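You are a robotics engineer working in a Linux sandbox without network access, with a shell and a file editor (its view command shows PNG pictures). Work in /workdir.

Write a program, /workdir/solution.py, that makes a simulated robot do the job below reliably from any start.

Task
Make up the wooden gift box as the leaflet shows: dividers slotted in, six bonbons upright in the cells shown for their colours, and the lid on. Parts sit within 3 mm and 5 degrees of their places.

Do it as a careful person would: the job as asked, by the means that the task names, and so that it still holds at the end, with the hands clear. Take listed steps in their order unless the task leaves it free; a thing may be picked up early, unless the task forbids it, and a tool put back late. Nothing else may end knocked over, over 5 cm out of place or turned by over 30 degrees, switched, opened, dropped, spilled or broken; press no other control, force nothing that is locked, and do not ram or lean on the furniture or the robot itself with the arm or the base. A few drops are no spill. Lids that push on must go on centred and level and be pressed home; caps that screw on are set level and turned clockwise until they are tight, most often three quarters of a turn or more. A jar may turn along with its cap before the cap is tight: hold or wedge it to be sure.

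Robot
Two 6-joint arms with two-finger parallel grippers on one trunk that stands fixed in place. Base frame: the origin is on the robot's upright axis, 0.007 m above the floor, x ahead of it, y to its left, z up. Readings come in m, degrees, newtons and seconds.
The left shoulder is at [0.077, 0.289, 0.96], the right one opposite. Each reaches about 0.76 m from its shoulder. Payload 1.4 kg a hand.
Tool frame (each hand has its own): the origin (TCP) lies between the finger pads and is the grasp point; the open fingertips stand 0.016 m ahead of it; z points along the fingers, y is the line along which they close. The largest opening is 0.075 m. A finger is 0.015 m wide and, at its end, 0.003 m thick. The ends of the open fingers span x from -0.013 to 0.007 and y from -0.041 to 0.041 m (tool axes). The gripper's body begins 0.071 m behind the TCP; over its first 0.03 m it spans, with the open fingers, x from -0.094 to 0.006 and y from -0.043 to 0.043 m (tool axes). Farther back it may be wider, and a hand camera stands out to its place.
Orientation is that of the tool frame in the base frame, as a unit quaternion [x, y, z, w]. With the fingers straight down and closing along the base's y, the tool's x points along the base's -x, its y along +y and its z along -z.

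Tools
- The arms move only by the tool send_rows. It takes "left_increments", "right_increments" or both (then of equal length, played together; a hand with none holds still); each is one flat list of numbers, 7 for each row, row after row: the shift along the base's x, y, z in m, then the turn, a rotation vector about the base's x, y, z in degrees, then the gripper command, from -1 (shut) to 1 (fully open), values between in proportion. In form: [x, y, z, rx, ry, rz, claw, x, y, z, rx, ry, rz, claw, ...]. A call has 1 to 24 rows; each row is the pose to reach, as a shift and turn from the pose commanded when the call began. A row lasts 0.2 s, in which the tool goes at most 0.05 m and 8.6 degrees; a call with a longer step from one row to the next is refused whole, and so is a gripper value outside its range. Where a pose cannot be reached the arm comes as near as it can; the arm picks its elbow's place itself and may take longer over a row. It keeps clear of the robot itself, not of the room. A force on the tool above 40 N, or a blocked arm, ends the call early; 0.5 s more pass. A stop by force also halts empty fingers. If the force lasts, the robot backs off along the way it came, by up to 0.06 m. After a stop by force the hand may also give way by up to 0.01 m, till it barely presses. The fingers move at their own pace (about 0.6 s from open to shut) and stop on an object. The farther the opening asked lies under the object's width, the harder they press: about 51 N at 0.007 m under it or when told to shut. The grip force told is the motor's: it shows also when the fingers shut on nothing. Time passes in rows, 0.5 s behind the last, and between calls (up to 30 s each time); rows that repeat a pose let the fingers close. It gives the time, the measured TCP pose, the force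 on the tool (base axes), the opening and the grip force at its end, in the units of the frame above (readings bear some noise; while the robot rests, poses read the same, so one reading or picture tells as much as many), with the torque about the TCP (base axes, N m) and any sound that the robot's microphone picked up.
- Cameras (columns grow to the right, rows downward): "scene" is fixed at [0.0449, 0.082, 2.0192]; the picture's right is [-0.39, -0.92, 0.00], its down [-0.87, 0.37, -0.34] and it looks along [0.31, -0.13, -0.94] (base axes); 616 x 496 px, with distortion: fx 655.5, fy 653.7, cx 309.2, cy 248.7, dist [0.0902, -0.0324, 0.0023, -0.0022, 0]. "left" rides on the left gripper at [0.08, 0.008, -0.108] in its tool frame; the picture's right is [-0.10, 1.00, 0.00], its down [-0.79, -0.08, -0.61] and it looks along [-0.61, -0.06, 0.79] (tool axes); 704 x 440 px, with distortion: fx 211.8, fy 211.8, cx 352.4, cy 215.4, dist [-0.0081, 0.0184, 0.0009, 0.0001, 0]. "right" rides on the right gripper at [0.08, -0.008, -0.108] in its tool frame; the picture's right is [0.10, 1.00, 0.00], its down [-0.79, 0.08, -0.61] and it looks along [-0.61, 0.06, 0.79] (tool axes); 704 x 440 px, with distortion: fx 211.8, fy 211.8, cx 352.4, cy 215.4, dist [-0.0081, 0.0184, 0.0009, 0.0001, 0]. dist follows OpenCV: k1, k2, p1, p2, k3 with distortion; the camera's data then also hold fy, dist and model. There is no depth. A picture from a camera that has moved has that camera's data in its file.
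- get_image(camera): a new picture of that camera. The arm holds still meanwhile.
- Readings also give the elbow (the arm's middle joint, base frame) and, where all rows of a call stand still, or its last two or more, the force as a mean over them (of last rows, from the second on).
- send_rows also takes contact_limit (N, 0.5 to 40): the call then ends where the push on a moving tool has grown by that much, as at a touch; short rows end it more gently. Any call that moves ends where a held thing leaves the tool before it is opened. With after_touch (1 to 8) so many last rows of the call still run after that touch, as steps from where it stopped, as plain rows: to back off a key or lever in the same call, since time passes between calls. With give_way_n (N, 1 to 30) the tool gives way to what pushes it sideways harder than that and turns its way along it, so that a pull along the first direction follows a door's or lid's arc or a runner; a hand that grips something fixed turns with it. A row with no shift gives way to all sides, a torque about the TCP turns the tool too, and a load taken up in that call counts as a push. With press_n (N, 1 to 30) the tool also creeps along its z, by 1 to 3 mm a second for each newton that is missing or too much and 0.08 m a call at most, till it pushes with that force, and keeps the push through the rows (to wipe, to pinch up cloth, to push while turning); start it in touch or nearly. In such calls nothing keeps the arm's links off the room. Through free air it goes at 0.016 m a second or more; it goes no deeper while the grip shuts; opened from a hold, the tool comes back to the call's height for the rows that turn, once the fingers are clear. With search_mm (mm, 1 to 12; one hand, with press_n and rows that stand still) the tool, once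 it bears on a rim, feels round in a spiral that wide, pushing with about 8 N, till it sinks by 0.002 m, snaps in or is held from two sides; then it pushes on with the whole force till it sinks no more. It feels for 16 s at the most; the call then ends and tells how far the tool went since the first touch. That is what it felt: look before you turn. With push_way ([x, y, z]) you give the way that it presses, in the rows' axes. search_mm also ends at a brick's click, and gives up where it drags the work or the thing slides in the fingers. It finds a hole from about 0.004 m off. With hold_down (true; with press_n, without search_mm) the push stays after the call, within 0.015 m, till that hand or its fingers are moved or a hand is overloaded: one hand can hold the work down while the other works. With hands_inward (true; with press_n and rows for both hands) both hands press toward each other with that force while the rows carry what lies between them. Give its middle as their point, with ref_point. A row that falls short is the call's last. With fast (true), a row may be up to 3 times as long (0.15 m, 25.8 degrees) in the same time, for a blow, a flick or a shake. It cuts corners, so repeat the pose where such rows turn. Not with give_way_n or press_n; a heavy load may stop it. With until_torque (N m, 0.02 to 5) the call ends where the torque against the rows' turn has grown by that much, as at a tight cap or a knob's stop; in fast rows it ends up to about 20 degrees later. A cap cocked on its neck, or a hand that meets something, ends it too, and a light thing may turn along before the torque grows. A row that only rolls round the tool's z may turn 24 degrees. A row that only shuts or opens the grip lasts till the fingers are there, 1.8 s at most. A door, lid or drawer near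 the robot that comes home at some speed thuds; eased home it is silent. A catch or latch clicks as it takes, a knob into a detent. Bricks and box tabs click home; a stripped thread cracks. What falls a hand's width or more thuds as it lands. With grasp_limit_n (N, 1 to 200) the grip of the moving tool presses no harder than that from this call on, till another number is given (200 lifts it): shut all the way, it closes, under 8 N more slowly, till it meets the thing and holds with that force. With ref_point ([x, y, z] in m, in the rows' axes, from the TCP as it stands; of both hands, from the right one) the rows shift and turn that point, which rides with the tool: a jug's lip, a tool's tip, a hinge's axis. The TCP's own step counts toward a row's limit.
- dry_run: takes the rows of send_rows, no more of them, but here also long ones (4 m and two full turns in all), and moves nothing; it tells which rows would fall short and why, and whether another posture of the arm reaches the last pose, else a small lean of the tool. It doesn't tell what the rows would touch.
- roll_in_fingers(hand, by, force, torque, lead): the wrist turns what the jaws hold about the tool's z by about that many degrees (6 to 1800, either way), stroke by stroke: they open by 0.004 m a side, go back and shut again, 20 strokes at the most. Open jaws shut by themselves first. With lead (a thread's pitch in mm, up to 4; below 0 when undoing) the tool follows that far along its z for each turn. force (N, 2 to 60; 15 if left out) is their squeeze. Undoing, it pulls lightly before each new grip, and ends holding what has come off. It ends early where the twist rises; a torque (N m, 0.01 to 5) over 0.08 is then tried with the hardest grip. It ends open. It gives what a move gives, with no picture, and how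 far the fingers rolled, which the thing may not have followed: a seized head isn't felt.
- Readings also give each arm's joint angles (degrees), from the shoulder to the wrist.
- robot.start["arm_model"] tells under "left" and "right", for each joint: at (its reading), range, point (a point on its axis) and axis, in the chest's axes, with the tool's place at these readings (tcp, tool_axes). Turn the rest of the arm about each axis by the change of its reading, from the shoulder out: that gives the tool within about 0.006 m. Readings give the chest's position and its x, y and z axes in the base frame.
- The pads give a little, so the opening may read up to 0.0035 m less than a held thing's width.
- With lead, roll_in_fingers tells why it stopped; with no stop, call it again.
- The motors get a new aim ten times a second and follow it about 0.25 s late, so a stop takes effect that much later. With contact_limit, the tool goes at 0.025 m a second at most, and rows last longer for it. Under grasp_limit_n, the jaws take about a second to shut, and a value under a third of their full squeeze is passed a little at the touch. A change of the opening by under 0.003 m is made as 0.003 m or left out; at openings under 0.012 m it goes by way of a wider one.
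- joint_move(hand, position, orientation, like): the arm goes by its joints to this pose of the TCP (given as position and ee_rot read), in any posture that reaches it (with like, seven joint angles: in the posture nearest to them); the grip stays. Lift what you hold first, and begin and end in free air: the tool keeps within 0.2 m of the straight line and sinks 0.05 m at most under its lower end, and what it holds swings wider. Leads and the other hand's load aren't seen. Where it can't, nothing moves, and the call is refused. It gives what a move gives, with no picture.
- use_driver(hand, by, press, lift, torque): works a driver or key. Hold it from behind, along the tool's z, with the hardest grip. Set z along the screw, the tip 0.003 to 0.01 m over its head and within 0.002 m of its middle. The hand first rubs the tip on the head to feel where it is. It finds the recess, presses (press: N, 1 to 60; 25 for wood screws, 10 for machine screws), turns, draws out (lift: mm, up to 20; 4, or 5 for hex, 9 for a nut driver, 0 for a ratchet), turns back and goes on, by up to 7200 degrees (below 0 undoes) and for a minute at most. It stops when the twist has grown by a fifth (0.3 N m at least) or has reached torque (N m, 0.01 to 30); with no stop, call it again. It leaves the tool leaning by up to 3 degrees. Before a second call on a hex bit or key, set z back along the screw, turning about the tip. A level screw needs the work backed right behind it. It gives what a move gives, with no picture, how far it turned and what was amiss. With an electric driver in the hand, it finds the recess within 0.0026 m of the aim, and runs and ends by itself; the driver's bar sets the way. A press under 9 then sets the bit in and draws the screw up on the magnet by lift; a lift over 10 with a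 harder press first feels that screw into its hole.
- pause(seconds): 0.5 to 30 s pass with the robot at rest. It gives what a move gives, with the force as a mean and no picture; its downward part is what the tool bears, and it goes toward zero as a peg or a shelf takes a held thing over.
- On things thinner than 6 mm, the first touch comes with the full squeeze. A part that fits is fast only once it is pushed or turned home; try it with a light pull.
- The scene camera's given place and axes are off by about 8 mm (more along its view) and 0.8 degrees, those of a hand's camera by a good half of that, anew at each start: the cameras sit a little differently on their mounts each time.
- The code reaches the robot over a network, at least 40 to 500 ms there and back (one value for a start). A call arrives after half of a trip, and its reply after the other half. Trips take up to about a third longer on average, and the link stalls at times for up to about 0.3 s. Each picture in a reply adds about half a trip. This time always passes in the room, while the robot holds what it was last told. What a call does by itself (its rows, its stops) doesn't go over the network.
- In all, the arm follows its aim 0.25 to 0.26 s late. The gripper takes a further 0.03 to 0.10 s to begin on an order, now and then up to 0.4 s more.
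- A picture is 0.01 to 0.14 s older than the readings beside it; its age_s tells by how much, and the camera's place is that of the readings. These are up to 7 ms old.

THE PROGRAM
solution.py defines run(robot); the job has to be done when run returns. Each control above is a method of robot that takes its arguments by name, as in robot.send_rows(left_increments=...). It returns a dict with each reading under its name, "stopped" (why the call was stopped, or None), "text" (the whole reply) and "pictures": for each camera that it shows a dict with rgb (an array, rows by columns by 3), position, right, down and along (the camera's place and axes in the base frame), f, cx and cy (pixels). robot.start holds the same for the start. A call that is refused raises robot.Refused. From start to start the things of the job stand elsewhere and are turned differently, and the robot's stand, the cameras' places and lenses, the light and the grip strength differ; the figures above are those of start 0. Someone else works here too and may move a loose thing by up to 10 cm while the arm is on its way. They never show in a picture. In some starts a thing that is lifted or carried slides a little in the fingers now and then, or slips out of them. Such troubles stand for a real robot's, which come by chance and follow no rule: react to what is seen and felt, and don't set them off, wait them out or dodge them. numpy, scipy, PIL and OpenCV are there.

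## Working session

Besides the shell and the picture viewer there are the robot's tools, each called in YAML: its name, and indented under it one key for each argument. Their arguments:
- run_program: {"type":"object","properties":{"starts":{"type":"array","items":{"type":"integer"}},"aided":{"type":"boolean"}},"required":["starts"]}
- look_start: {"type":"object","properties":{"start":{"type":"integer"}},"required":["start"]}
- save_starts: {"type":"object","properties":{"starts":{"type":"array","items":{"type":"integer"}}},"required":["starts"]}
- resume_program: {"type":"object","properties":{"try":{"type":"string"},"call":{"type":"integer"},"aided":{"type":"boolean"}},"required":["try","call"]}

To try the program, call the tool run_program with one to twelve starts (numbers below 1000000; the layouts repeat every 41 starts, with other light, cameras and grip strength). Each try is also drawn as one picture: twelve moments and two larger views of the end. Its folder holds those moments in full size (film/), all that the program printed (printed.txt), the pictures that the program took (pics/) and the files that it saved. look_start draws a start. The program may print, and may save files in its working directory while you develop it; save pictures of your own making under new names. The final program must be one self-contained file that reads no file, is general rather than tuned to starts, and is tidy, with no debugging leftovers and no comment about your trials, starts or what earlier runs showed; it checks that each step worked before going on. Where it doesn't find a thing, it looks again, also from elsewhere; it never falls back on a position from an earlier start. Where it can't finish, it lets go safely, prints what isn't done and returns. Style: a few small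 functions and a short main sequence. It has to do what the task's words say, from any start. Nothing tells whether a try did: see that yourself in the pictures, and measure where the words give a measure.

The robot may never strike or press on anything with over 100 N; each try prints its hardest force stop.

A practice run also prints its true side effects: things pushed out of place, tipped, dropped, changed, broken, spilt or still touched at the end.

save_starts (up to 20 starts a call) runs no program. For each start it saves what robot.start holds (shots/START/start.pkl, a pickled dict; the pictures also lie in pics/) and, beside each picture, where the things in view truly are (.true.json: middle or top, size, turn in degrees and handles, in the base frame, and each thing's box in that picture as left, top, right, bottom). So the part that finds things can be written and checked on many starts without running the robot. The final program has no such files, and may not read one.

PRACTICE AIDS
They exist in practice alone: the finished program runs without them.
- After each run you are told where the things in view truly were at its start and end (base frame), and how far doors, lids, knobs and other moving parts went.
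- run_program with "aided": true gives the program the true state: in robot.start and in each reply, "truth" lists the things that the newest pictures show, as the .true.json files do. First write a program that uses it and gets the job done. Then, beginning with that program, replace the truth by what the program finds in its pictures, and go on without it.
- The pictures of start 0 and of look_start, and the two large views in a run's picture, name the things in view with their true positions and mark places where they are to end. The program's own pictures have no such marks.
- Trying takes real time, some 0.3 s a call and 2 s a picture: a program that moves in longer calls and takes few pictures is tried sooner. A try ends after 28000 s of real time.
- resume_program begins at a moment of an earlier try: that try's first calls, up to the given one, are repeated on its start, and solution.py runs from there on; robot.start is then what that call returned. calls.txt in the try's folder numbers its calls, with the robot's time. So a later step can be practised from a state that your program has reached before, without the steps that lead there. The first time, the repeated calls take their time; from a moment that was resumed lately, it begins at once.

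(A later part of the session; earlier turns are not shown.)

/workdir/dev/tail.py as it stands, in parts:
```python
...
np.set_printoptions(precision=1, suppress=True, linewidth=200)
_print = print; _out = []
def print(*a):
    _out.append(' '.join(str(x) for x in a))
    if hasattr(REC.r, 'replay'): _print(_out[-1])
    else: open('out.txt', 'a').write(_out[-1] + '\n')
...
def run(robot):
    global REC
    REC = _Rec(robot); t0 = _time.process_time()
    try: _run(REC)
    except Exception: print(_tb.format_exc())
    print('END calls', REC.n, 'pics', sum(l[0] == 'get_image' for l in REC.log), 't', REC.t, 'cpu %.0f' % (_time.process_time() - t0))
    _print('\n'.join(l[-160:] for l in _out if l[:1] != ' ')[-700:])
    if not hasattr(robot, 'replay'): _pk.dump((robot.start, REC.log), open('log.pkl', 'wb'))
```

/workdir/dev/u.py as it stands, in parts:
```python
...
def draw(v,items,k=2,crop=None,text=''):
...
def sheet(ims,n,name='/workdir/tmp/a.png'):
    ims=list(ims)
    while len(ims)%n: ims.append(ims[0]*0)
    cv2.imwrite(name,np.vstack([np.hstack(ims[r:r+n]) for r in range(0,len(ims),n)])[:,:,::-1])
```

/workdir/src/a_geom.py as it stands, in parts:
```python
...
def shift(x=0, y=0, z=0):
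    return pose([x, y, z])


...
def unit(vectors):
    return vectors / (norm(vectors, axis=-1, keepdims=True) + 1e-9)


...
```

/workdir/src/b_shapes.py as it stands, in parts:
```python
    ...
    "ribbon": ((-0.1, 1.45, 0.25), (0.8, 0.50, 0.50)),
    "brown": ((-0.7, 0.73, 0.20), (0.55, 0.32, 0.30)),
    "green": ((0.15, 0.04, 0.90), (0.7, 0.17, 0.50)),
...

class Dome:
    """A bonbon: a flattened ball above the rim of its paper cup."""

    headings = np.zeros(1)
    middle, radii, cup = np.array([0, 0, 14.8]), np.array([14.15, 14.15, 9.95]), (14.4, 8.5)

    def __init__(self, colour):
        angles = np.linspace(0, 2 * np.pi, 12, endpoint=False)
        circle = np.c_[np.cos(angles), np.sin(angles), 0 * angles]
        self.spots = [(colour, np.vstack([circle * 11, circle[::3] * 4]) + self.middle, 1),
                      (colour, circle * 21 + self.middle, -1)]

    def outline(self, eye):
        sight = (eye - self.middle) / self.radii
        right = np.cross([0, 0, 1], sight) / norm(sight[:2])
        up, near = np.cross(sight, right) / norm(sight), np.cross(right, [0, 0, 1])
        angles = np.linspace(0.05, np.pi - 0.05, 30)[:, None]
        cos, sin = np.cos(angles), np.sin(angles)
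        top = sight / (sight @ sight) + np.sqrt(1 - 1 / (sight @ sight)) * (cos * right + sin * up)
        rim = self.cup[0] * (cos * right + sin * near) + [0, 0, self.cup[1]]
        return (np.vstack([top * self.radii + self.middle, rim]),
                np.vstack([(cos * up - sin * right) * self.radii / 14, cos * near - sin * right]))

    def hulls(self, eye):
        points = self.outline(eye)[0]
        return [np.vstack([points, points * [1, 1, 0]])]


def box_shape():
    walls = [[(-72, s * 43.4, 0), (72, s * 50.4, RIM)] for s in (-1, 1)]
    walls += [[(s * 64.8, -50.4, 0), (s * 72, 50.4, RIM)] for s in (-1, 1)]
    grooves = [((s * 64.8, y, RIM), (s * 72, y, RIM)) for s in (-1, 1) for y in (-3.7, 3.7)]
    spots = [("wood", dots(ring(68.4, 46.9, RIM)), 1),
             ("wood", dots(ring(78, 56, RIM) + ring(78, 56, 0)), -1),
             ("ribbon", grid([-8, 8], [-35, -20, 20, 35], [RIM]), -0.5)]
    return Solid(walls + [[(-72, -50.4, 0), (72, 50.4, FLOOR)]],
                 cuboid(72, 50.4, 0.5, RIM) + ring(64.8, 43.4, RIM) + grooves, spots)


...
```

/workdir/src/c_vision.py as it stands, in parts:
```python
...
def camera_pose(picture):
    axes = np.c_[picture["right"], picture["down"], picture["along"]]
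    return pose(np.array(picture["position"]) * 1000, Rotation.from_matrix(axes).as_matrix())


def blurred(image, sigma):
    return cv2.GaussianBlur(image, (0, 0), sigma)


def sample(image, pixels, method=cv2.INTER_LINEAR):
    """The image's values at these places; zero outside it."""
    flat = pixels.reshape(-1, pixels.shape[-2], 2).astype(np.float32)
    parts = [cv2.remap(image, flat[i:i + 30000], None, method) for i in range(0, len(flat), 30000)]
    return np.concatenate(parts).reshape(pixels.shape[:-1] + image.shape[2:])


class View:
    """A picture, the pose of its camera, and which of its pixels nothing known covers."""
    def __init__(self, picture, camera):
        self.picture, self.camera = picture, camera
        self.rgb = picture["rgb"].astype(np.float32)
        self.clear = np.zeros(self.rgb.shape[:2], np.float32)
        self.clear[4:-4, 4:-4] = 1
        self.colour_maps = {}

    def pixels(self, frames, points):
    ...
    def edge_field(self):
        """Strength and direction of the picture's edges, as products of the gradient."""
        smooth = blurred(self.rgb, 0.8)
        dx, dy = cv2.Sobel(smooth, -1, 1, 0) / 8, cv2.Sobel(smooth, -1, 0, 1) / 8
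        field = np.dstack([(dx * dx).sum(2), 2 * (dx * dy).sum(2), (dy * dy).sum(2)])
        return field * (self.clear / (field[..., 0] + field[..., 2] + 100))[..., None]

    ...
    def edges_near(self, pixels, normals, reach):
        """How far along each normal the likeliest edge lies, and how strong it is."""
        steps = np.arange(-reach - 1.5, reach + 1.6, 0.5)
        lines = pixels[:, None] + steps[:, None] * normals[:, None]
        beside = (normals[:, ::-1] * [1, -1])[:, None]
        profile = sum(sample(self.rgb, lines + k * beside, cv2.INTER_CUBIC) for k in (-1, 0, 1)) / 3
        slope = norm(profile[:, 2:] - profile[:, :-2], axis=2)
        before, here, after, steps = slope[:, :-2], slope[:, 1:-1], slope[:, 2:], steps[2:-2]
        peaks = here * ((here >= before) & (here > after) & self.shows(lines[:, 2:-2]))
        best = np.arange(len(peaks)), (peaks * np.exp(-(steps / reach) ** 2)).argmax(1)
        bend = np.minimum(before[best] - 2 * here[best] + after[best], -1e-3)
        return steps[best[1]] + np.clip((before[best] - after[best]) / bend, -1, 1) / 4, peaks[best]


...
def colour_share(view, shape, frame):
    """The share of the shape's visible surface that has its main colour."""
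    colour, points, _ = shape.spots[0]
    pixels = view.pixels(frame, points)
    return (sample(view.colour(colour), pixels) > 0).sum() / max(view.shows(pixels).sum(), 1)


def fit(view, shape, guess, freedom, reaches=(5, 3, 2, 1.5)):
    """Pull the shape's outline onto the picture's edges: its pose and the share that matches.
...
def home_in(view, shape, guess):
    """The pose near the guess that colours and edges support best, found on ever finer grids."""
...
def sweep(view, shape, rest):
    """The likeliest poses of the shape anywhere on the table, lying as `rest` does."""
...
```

run_program:
  starts: [0,21,34]
  aided: true

```text
start 0: the program ran to its end; ended at 48 s after 22 calls; force stops 0; side effects: none; picture: runs/009_start0/film.png
truly, at the start (base frame, m): wooden gift box middle [0.464, -0.067, 0.753], turned 153.0 degrees; long divider middle [0.394, 0.139, 0.754], turned -24.0 degrees; short divider middle [0.378, 0.102, 0.754], turned -24.0 degrees; short divider middle [0.361, 0.066, 0.754], turned -24.0 degrees; brown bonbon middle [0.396, -0.198, 0.75], turned 80.0 degrees; purple bonbon middle [0.454, -0.208, 0.75], turned 80.0 degrees; green bonbon middle [0.444, -0.265, 0.75], turned 80.0 degrees; orange bonbon middle [0.511, -0.218, 0.75], turned 80.0 degrees; pink bonbon middle [0.501, -0.275, 0.75], turned 80.0 degrees; white bonbon middle [0.558, -0.285, 0.75], turned 80.0 degrees; gift box lid middle [0.656, 0.077, 0.747], turned -96.0 degrees; yellow bonbon middle [0.387, -0.256, 0.75], turned 80.0 degrees; slat rack middle [0.378, 0.102, 0.742], turned -114.0 degrees; bonbon dish middle [0.477, -0.242, 0.737], turned -100.0 degrees; blue bonbon middle [0.568, -0.228, 0.75], turned 80.0 degrees
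truly, at the end (base frame, m): wooden gift box middle [0.464, -0.067, 0.753], turned 153.0 degrees; long divider middle [0.394, 0.139, 0.754], turned -24.0 degrees; short divider middle [0.378, 0.102, 0.754], turned -24.0 degrees; short divider middle [0.361, 0.066, 0.754], turned -24.0 degrees; brown bonbon middle [0.396, -0.198, 0.75], turned 80.0 degrees; purple bonbon middle [0.454, -0.208, 0.75], turned 80.0 degrees; green bonbon middle [0.444, -0.265, 0.75], turned 80.0 degrees; orange bonbon middle [0.511, -0.218, 0.75], turned 80.0 degrees; pink bonbon middle [0.501, -0.275, 0.75], turned 80.0 degrees; white bonbon middle [0.558, -0.285, 0.75], turned 80.0 degrees; gift box lid middle [0.656, 0.077, 0.747], turned -96.0 degrees; yellow bonbon middle [0.387, -0.256, 0.75], turned 80.0 degrees; bonbon dish middle [0.477, -0.242, 0.737], turned -100.0 degrees; slat rack middle [0.378, 0.102, 0.742], turned -114.0 degrees; blue bonbon middle [0.568, -0.228, 0.75], turned 80.0 degrees
div0 None
div1 None
div2 None
brown bonbon [ 386.8 -184.6  744.6    0.     0.    -6.3]
green bonbon [ 438.9 -274.6  741.3    0.     0.    -6.4]
orange bonbon [ 506.7 -226.5  742.5    0.     0.    -5.9]
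pink bonbon [ 494.1 -286.   742.3    0.     0.    -8.9]
purple bonbon [ 451.7 -219.3  740.9    0.     0.    -8.9]
white bonbon [ 551.7 -298.9  739.3    0.     0.    -8.9]
lid [660.4  61.1 734.6   0.    0.   82.2]
box [466.8 -79.1 733.8   0.    0.  150.7]
rack [ 382.9   95.6  736.8   -0.    -0.  -116.3]
735.1381005602293 [array([-1. , -0.9, -0.1, -1.7,  0. ,  5.3]), array([-3.5, -0.7,  0.5,  0.6,  2. ,  6. ])]
END calls 22 pics 10 t 48.2 cpu 9
div0 None
div1 None
div2 None
brown bonbon [ 386.8 -184.6  744.6    0.     0.    -6.3]
green bonbon [ 438.9 -274.6  741.3    0.     0.    -6.4]
orange bonbon [ 506.7 -226.5  742.5    0.     0.    -5.9]
pink bonbon [ 494.1 -286.   742.3    0.     0.    -8.9]
purple bonbon [ 451.7 -219.3  740.9    0.     0.    -8.9]
white bonbon [ 551.7 -298.9  739.3    0.     0.    -8.9]
lid [660.4  61.1 734.6   0.    0.   82.2]
box [466.8 -79.1 733.8   0.    0.  150.7]
rack [ 382.9   95.6  736.8   -0.    -0.  -116.3]
735.1381005602293 [array([-1. , -0.9, -0.1, -1.7,  0. ,  5.3]), array([-3.5, -0.7,  0.5,  0.6,  2. ,  6. ])]
END calls 22 pics 10 t 48.2 cpu 9

start 21: the program ran to its end; ended at 50 s after 22 calls; force stops 0; side effects: none; picture: runs/009_start21/film.png
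truly, at the start (base frame, m): wooden gift box middle [0.372, 0.094, 0.768], turned 37.0 degrees; long divider middle [0.317, 0.327, 0.769], turned 3.0 degrees; short divider middle [0.319, 0.287, 0.769], turned 3.0 degrees; short divider middle [0.322, 0.247, 0.769], turned 3.0 degrees; brown bonbon middle [0.235, -0.054, 0.764], turned 90.0 degrees; purple bonbon middle [0.293, -0.055, 0.764], turned 90.0 degrees; green bonbon middle [0.292, -0.113, 0.764], turned 90.0 degrees; orange bonbon middle [0.351, -0.055, 0.764], turned 90.0 degrees; pink bonbon middle [0.35, -0.113, 0.764], turned 90.0 degrees; white bonbon middle [0.408, -0.113, 0.764], turned 90.0 degrees; gift box lid middle [0.5, 0.276, 0.762], turned -90.0 degrees; bonbon dish middle [0.322, -0.084, 0.752], turned -90.0 degrees; yellow bonbon middle [0.234, -0.112, 0.764], turned 90.0 degrees; blue bonbon middle [0.409, -0.055, 0.764], turned 90.0 degrees; slat rack middle [0.319, 0.287, 0.757], turned -87.0 degrees; gift box leaflet middle [0.696, 0.056, 0.88], turned -83.0 degrees
truly, at the end (base frame, m): wooden gift box middle [0.372, 0.094, 0.768], turned 37.0 degrees; long divider middle [0.317, 0.327, 0.769], turned 3.0 degrees; short divider middle [0.319, 0.287, 0.769], turned 3.0 degrees; short divider middle [0.322, 0.247, 0.769], turned 3.0 degrees; brown bonbon middle [0.235, -0.054, 0.764], turned 90.0 degrees; purple bonbon middle [0.293, -0.055, 0.764], turned 90.0 degrees; green bonbon middle [0.292, -0.113, 0.764], turned 90.0 degrees; orange bonbon middle [0.351, -0.055, 0.764], turned 90.0 degrees; pink bonbon middle [0.35, -0.113, 0.764], turned 90.0 degrees; white bonbon middle [0.408, -0.113, 0.764], turned 90.0 degrees; gift box lid middle [0.5, 0.276, 0.762], turned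 -90.0 degrees; yellow bonbon middle [0.234, -0.112, 0.764], turned 90.0 degrees; bonbon dish middle [0.322, -0.084, 0.752], turned -90.0 degrees; blue bonbon middle [0.409, -0.055, 0.764], turned 90.0 degrees; slat rack middle [0.319, 0.287, 0.757], turned -87.0 degrees; price rail middle [0.611, 0.674, 0.774], turned -2.0 degrees
div0 None
div1 None
div2 None
brown bonbon None
green bonbon [ 308.7 -108.3  751.5    0.     0.    -5. ]
orange bonbon [366.  -49.7 753.9   0.    0.   -4.9]
pink bonbon [ 366.4 -108.   752.2    0.     0.     0.3]
purple bonbon [310.  -50.8 750.1   0.    0.    0.3]
white bonbon [ 425.7 -107.2  752.5    0.     0.     0.5]
lid [513.3 280.2 745.4   0.    0.   90.4]
box [385.8  98.5 748.3   0.    0.   37.3]
rack [331.5 291.1 745.6   0.    0.  -86.3]
746.5421515818159 [array([ 0.4, -0.8,  0.5, -3.5,  0.7,  0.1]), array([-0.2,  0.5, -0.8, -3.6,  0.7,  4.9])]
END calls 22 pics 10 t 50.1 cpu 9
div0 None
div1 None
div2 None
brown bonbon None
green bonbon [ 308.7 -108.3  751.5    0.     0.    -5. ]
orange bonbon [366.  -49.7 753.9   0.    0.   -4.9]
pink bonbon [ 366.4 -108.   752.2    0.     0.     0.3]
purple bonbon [310.  -50.8 750.1   0.    0.    0.3]
white bonbon [ 425.7 -107.2  752.5    0.     0.     0.5]
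lid [513.3 280.2 745.4   0.    0.   90.4]
box [385.8  98.5 748.3   0.    0.   37.3]
rack [331.5 291.1 745.6   0.    0.  -86.3]
746.5421515818159 [array([ 0.4, -0.8,  0.5, -3.5,  0.7,  0.1]), array([-0.2,  0.5, -0.8, -3.6,  0.7,  4.9])]
END calls 22 pics 10 t 50.1 cpu 9

start 34: the program ran to its end; ended at 50 s after 22 calls; force stops 0; side effects: none; picture: runs/009_start34/film.png
truly, at the start (base frame, m): wooden gift box middle [0.471, 0.181, 0.768], turned 121.0 degrees; long divider middle [0.334, 0.417, 0.769], turned 36.0 degrees; short divider middle [0.357, 0.385, 0.769], turned 36.0 degrees; short divider middle [0.38, 0.352, 0.769], turned 36.0 degrees; brown bonbon middle [0.361, 0.01, 0.765], turned 91.0 degrees; purple bonbon middle [0.419, 0.01, 0.765], turned 91.0 degrees; green bonbon middle [0.419, -0.048, 0.765], turned 91.0 degrees; orange bonbon middle [0.477, 0.011, 0.765], turned 91.0 degrees; pink bonbon middle [0.477, -0.047, 0.765], turned 91.0 degrees; white bonbon middle [0.535, -0.046, 0.765], turned 91.0 degrees; gift box lid middle [0.495, 0.461, 0.763], turned -67.0 degrees; slat rack middle [0.357, 0.385, 0.757], turned -54.0 degrees; yellow bonbon middle [0.361, -0.048, 0.765], turned 91.0 degrees
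truly, at the end (base frame, m): wooden gift box middle [0.471, 0.181, 0.768], turned 121.0 degrees; long divider middle [0.334, 0.417, 0.769], turned 36.0 degrees; short divider middle [0.357, 0.385, 0.769], turned 36.0 degrees; short divider middle [0.38, 0.352, 0.769], turned 36.0 degrees; brown bonbon middle [0.361, 0.01, 0.765], turned 91.0 degrees; purple bonbon middle [0.419, 0.01, 0.765], turned 91.0 degrees; green bonbon middle [0.419, -0.048, 0.765], turned 91.0 degrees; pink bonbon middle [0.477, -0.047, 0.765], turned 91.0 degrees; white bonbon middle [0.535, -0.046, 0.765], turned 91.0 degrees; gift box lid middle [0.495, 0.461, 0.763], turned -67.0 degrees; slat rack middle [0.357, 0.385, 0.757], turned -54.0 degrees; yellow bonbon middle [0.361, -0.048, 0.765], turned 91.0 degrees; bonbon dish middle [0.448, -0.018, 0.752], turned -89.0 degrees; blue bonbon middle [0.535, 0.012, 0.765], turned 91.0 degrees
div0 None
div1 None
div2 None
brown bonbon [352.4   2.5 747.4   0.    0.    2.4]
green bonbon [414.9 -39.5 742.9   0.    0.    2. ]
orange bonbon [470.4  19.2 742.6   0.    0.    2.3]
pink bonbon [472.3 -36.6 740.9   0.    0.    2.4]
purple bonbon [414.2  16.5 741.2   0.    0.    2. ]
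white bonbon [530.6 -36.  740.2   0.    0.    2.3]
lid [484.  470.  734.6   0.    0.  114. ]
box [463.3 189.1 734.2   0.    0.  122.6]
rack [347.1 391.8 735.1   0.    0.  -53.5]
734.5018354567396 [array([ 0.2,  1. ,  1.9, -0.3,  2.4, -1.2]), array([ 1.2,  2. , -0.5, -0.9, -0.2, -1.2])]
END calls 22 pics 10 t 50.1 cpu 8
div0 None
div1 None
div2 None
brown bonbon [352.4   2.5 747.4   0.    0.    2.4]
green bonbon [414.9 -39.5 742.9   0.    0.    2. ]
orange bonbon [470.4  19.2 742.6   0.    0.    2.3]
pink bonbon [472.3 -36.6 740.9   0.    0.    2.4]
purple bonbon [414.2  16.5 741.2   0.    0.    2. ]
white bonbon [530.6 -36.  740.2   0.    0.    2.3]
lid [484.  470.  734.6   0.    0.  114. ]
box [463.3 189.1 734.2   0.    0.  122.6]
rack [347.1 391.8 735.1   0.    0.  -53.5]
734.5018354567396 [array([ 0.2,  1. ,  1.9, -0.3,  2.4, -1.2]), array([ 1.2,  2. , -0.5, -0.9, -0.2, -1.2])]
END calls 22 pics 10 t 50.1 cpu 8
```

```bash
cd /workdir && sed -i "s/hasattr(REC.r, 'replay')/REPLAY/; s/hasattr(robot, 'replay')/REPLAY/; s/^_print = print/REPLAY = False; _print = print/" dev/tail.py && ls runs/009_start0 runs/009_start0/pics | head -50 | tr '\n' ' '; cat runs/009_start0/pics/003_left.json | head -c 900; python3 - <<'E'
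import cv2,glob,numpy as np
f=sorted(glob.glob('/workdir/runs/009_start21/pics/*.png'));f=[x for x in f if '000_' not in x]
ims=[cv2.imread(x)[:300] for x in f]
cv2.imwrite('/workdir/tmp/a.png',np.hstack([np.vstack(ims[:5]),np.vstack(ims[5:10])]))
E
```

```text
runs/009_start0: bare.png calls.txt film film.png pics printed.txt solution.py  runs/009_start0/pics: 000_left.json 000_left.png 000_right.json 000_right.png 000_scene.json 000_scene.png 004_left.json 004_left.png 006_left.json 006_left.png 009_left.json 009_left.png 011_left.json 011_left.png 014_left.json 014_left.png 018_right.json 018_right.png 020_right.json 020_right.png 023_right.json 023_right.png 025_right.json 025_right.png 028_right.json 028_right.png cat: runs/009_start0/pics/003_left.json: No such file or directory
```

View /workdir/tmp/a.png

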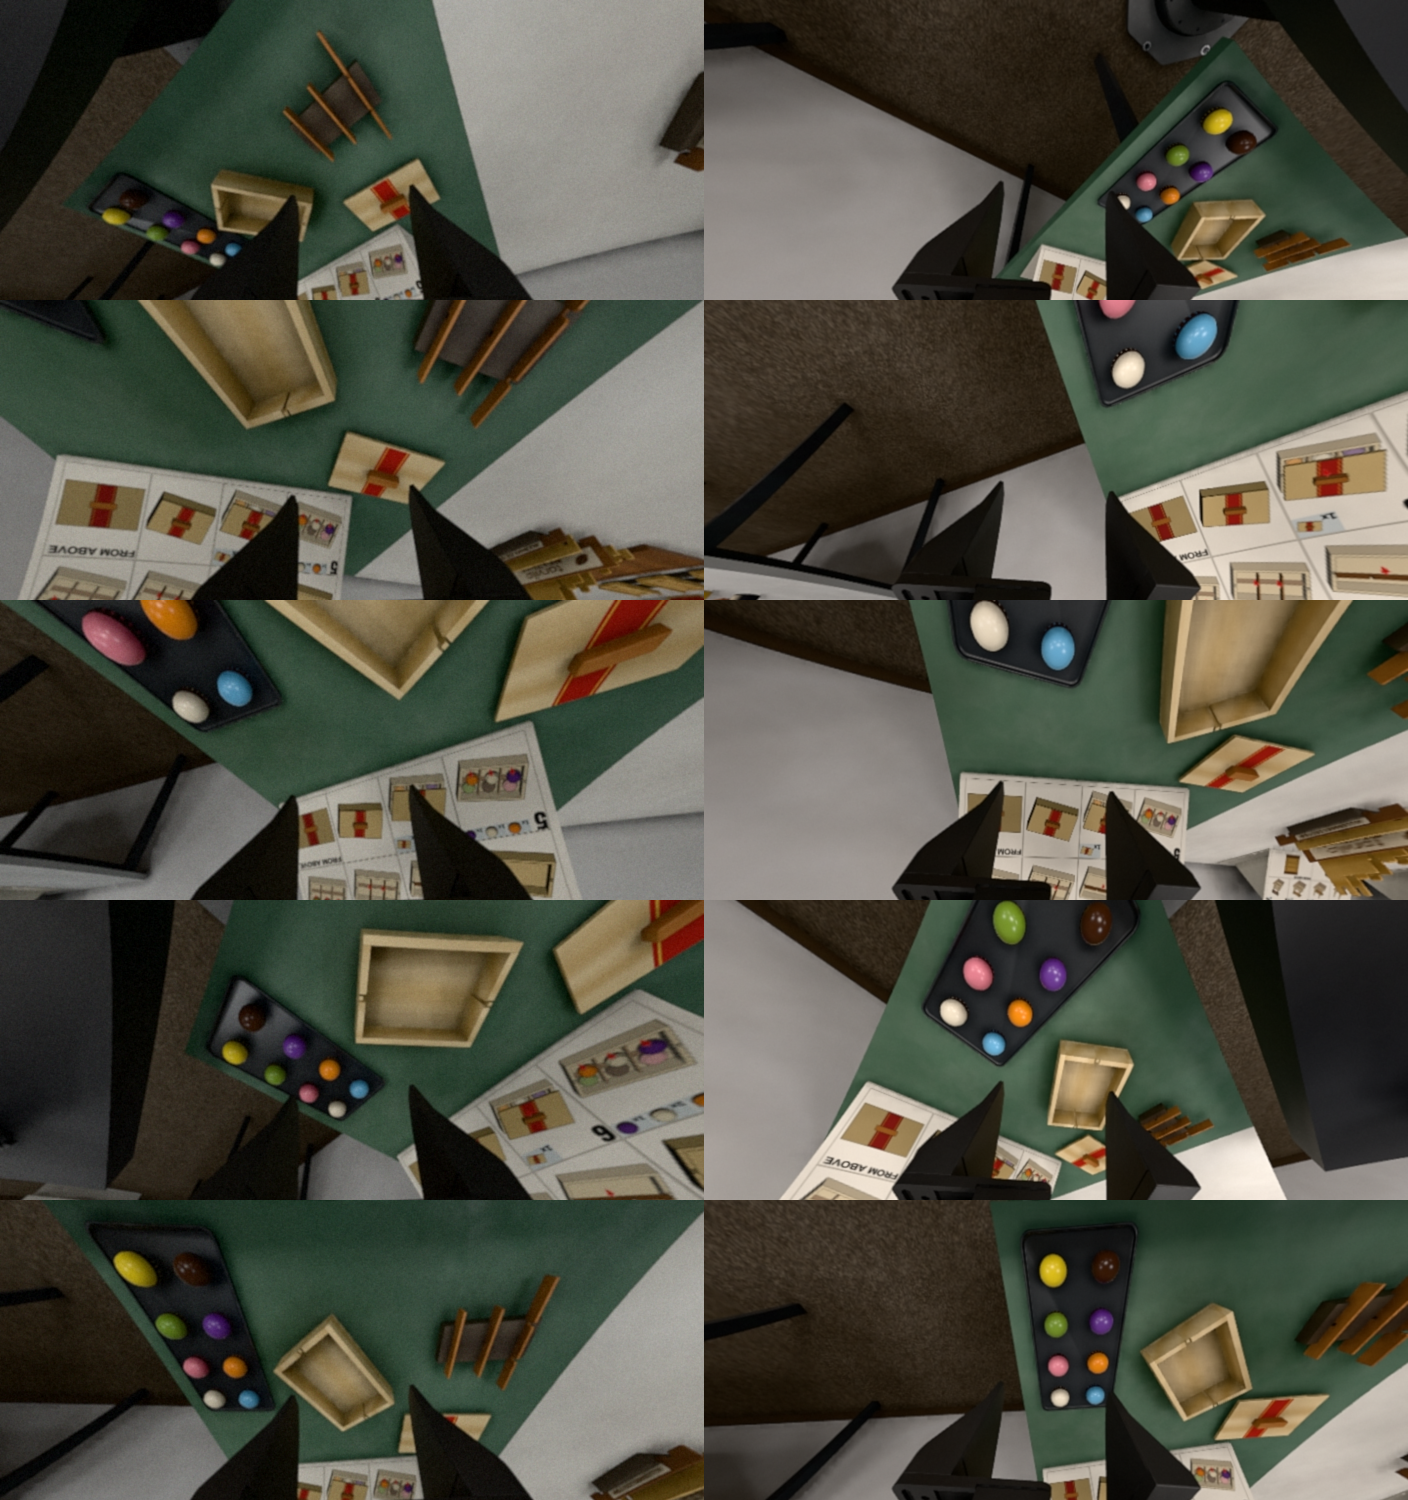

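```bash
cd /workdir && cat runs/009_start0/pics/004_left.json | head -c 700; cat > dev/t18.py <<'E'
from u import *
B={0:(396,-198,738),21:(235,-54,752),34:(361,10,752)}
ims=[]
for st,p in B.items():
    for f in sorted(glob.glob(f'runs/009_start{st}/pics/*.png'))[3:]:
        j=json.load(open(f[:-3]+'json'));j['rgb']=cv2.imread(f)[...,::-1].copy()
        v=View(j,camera_pose(j));s=Dome('brown')
        u=v.pixels(shift(*p),[(0,0,12)])[0]
        if not(15<u[0]<690 and 15<u[1]<200): continue
        G=[g for g in sweep(v,s,shift(z=p[2])) if norm(g[:3,3]-p)<50]
        if not G: ims.append(draw(v,[(s,shift(*p),(255,0,0))],4,(230,230),'none'));continue
        T,q=fit(v,s,home_in(v,s,G[0]),(20,20,12,.1,.1,.1))
        c=np.median(sample(v.tones,v.pixels(T,s.spots[0][1])),0)
        ims.append(draw(v,[(s,T,(0,255,0))],4,(230,230),'%.2f %.2f'%(q,colour_share(v,s,T))));print(st,c.round(2).tolist())
sheet(ims,6)
E
python3 dev/t18.py | cut -c1-70
```

```text
{"position": [0.2446, 0.3504, 1.048], "right": [0.5758, 0.8176, 0.0081], "down": [0.5997, -0.429, 0.6755], "along": [0.5558, -0.3841, -0.7373], "f": 211.8, "cx": 352.4, "cy": 215.4, "fy": 211.8, "dist": [-0.0081, 0.0184, 0.0009, 0.0001, 0], "model": "radial", "age_s": 0.032}0 [-0.8500000238418579, 0.699999988079071, 0.3700000047683716]
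0 [-0.8299999833106995, 0.7099999785423279, 0.30000001192092896]
0 [-0.7400000095367432, 0.5899999737739563, 0.15000000596046448]
0 [-0.75, 0.7200000286102295, 0.3499999940395355]
0 [-0.8600000143051147, 0.7300000190734863, 0.27000001072883606]
0 [-0.7699999809265137, 0.6200000047683716, 0.20000000298023224]
21 [-0.5600000023841858, 0.8100000023841858, 0.17000000178813934]
21 [-0.41999998688697815, 0.8500000238418579, 0.17000000178813934]
21 [-0.699999988079071, 0.8100000023841858, 0.1599999964237213]
21 [-0.5299999713897705, 0.7799999713897705, 0.28999999165534973]
34 [-0.550000011920929, 0.6800000071525574, 0.3199999928474426]
34 [-0.6800000071525574, 0.5299999713897705, 0.10999999940395355]
34 [-0.9100000262260437, 0.5400000214576721, 0.10000000149011612]
34 [-0.6399999856948853, 0.7300000190734863, 0.5400000214576721]
34 [-0.6899999976158142, 0.6399999856948853, 0.4000000059604645]
34 [-0.7200000286102295, 0.6800000071525574, 0.4000000059604645]
```

View /workdir/tmp/a.png

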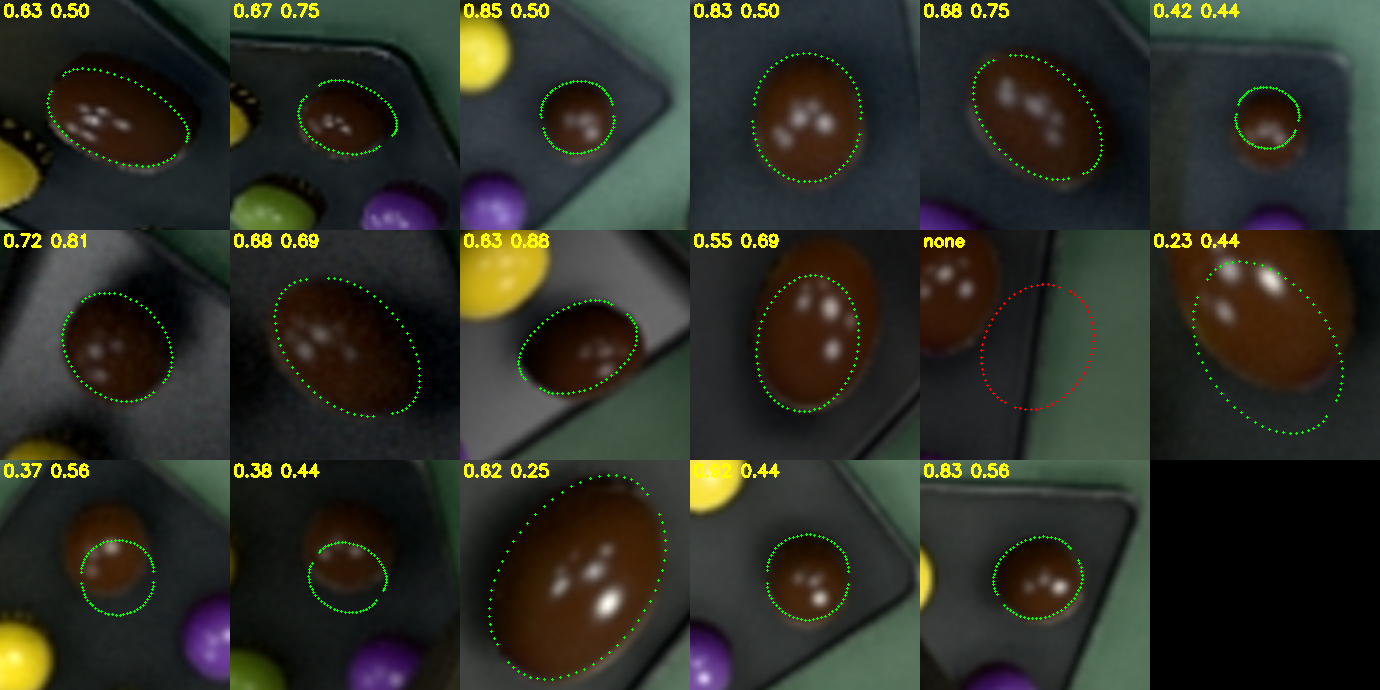

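```bash
cd /workdir && cat > dev/t19.py <<'E'
from u import *
B={0:(396,-198,738),21:(235,-54,752),34:(361,10,752)}
ims=[]
for st,p in B.items():
    for f in sorted(glob.glob(f'runs/009_start{st}/pics/*.png'))[3:]:
        j=json.load(open(f[:-3]+'json'));j['rgb']=cv2.imread(f)[...,::-1].copy()
        v=View(j,camera_pose(j));s=Dome('brown')
        u=v.pixels(shift(*p),[(0,0,12)])[0]
        if not(15<u[0]<690 and 15<u[1]<200): continue
        G=[g for g in sweep(v,s,shift(z=p[2])) if norm(g[:3,3]-p)<50]
        if not G: continue
        m=cv2.morphologyEx(blurred(v.rgb,.7),cv2.MORPH_OPEN,cv2.getStructuringElement(cv2.MORPH_ELLIPSE,(7,7)))
        l=np.log(m+12);c=(l-l.mean(2,keepdims=True))*200+m.mean(2,keepdims=True)*.7+70
        v.picture={**j,'rgb':np.clip(c,0,255).astype(np.uint8)}
        ims.append(draw(v,[(s,G[0],(0,255,0))],4,(230,230)))
sheet(ims,6)
E
python3 dev/t19.py
```

```text
(no output)
```

View /workdir/tmp/a.png

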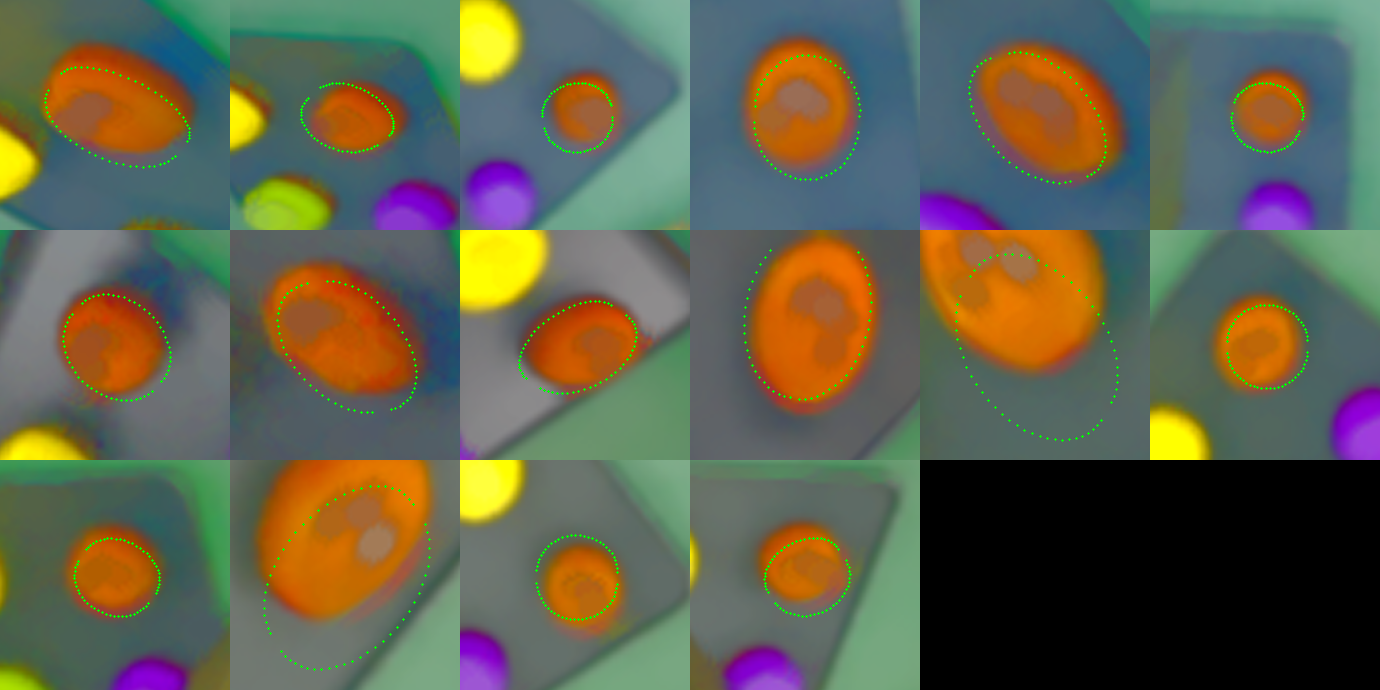

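```bash
cd /workdir && python3 - <<'E'
s=open('src/b_shapes.py').read()
old=s[s.index("class Dome:"):s.index("def box_shape")]
new='''def circle(radius, height, count):
    angles = np.linspace(0, 2 * np.pi, count, endpoint=False)
    return np.c_[radius * np.cos(angles), radius * np.sin(angles), [height] * count]


class Dome:
    """A bonbon: a flattened ball in a brown paper cup, which only a brown one is not told from."""

    headings = np.zeros(1)

    def __init__(self, colour):
        profile = [(14.15 * np.cos(a), 14.8 + 9.95 * np.sin(a)) for a in np.linspace(0, 1.5, 12)]
        profile += [(14.4, 8.5)] + [(12.5, 0.5)] * (colour == "brown")
        self.points = np.vstack([circle(radius, height, 48) for radius, height in profile])
        self.spots = [(colour, np.vstack([circle(11, 14, 12), circle(4, 14, 4)]), 1),
                      (colour, circle(22, 14, 12), -1)]

    def outline(self, eye):
        rays = (self.points - eye) @ np.linalg.svd([eye])[2].T
        hull = cv2.convexHull(np.float32(rays[:, 1:] / rays[:, :1]), returnPoints=False).ravel()
        corners, following = self.points[hull], self.points[np.roll(hull, 1)]
        return (corners + following) / 2, unit(following - corners)

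    def hulls(self, eye):
        return [np.vstack([self.points, circle(12.5, 0, 24)])]


'''
open('src/b_shapes.py','w').write(s.replace(old,new).replace('"brown": ((-0.7, 0.73, 0.20), (0.55, 0.32, 0.30))','"brown": ((-0.7, 0.75, 0.28), (0.7, 0.36, 0.42))'))
s=open('src/c_vision.py').read()
s=s.replace('''        self.clear = np.zeros(''','''        red, green, blue = cv2.split(self.rgb + 12)
        self.layers = np.dstack([self.rgb, 50 * np.log(2 * red / (green + blue))])
        self.clear = np.zeros(''')
s=s.replace("smooth = blurred(self.rgb, 0.8)","smooth = blurred(self.layers, 0.8)").replace("sum(sample(self.rgb, lines","sum(sample(self.layers, lines")
open('src/c_vision.py','w').write(s)
E
python3 dev/t18.py >/dev/null
```

```text
(no output)
```

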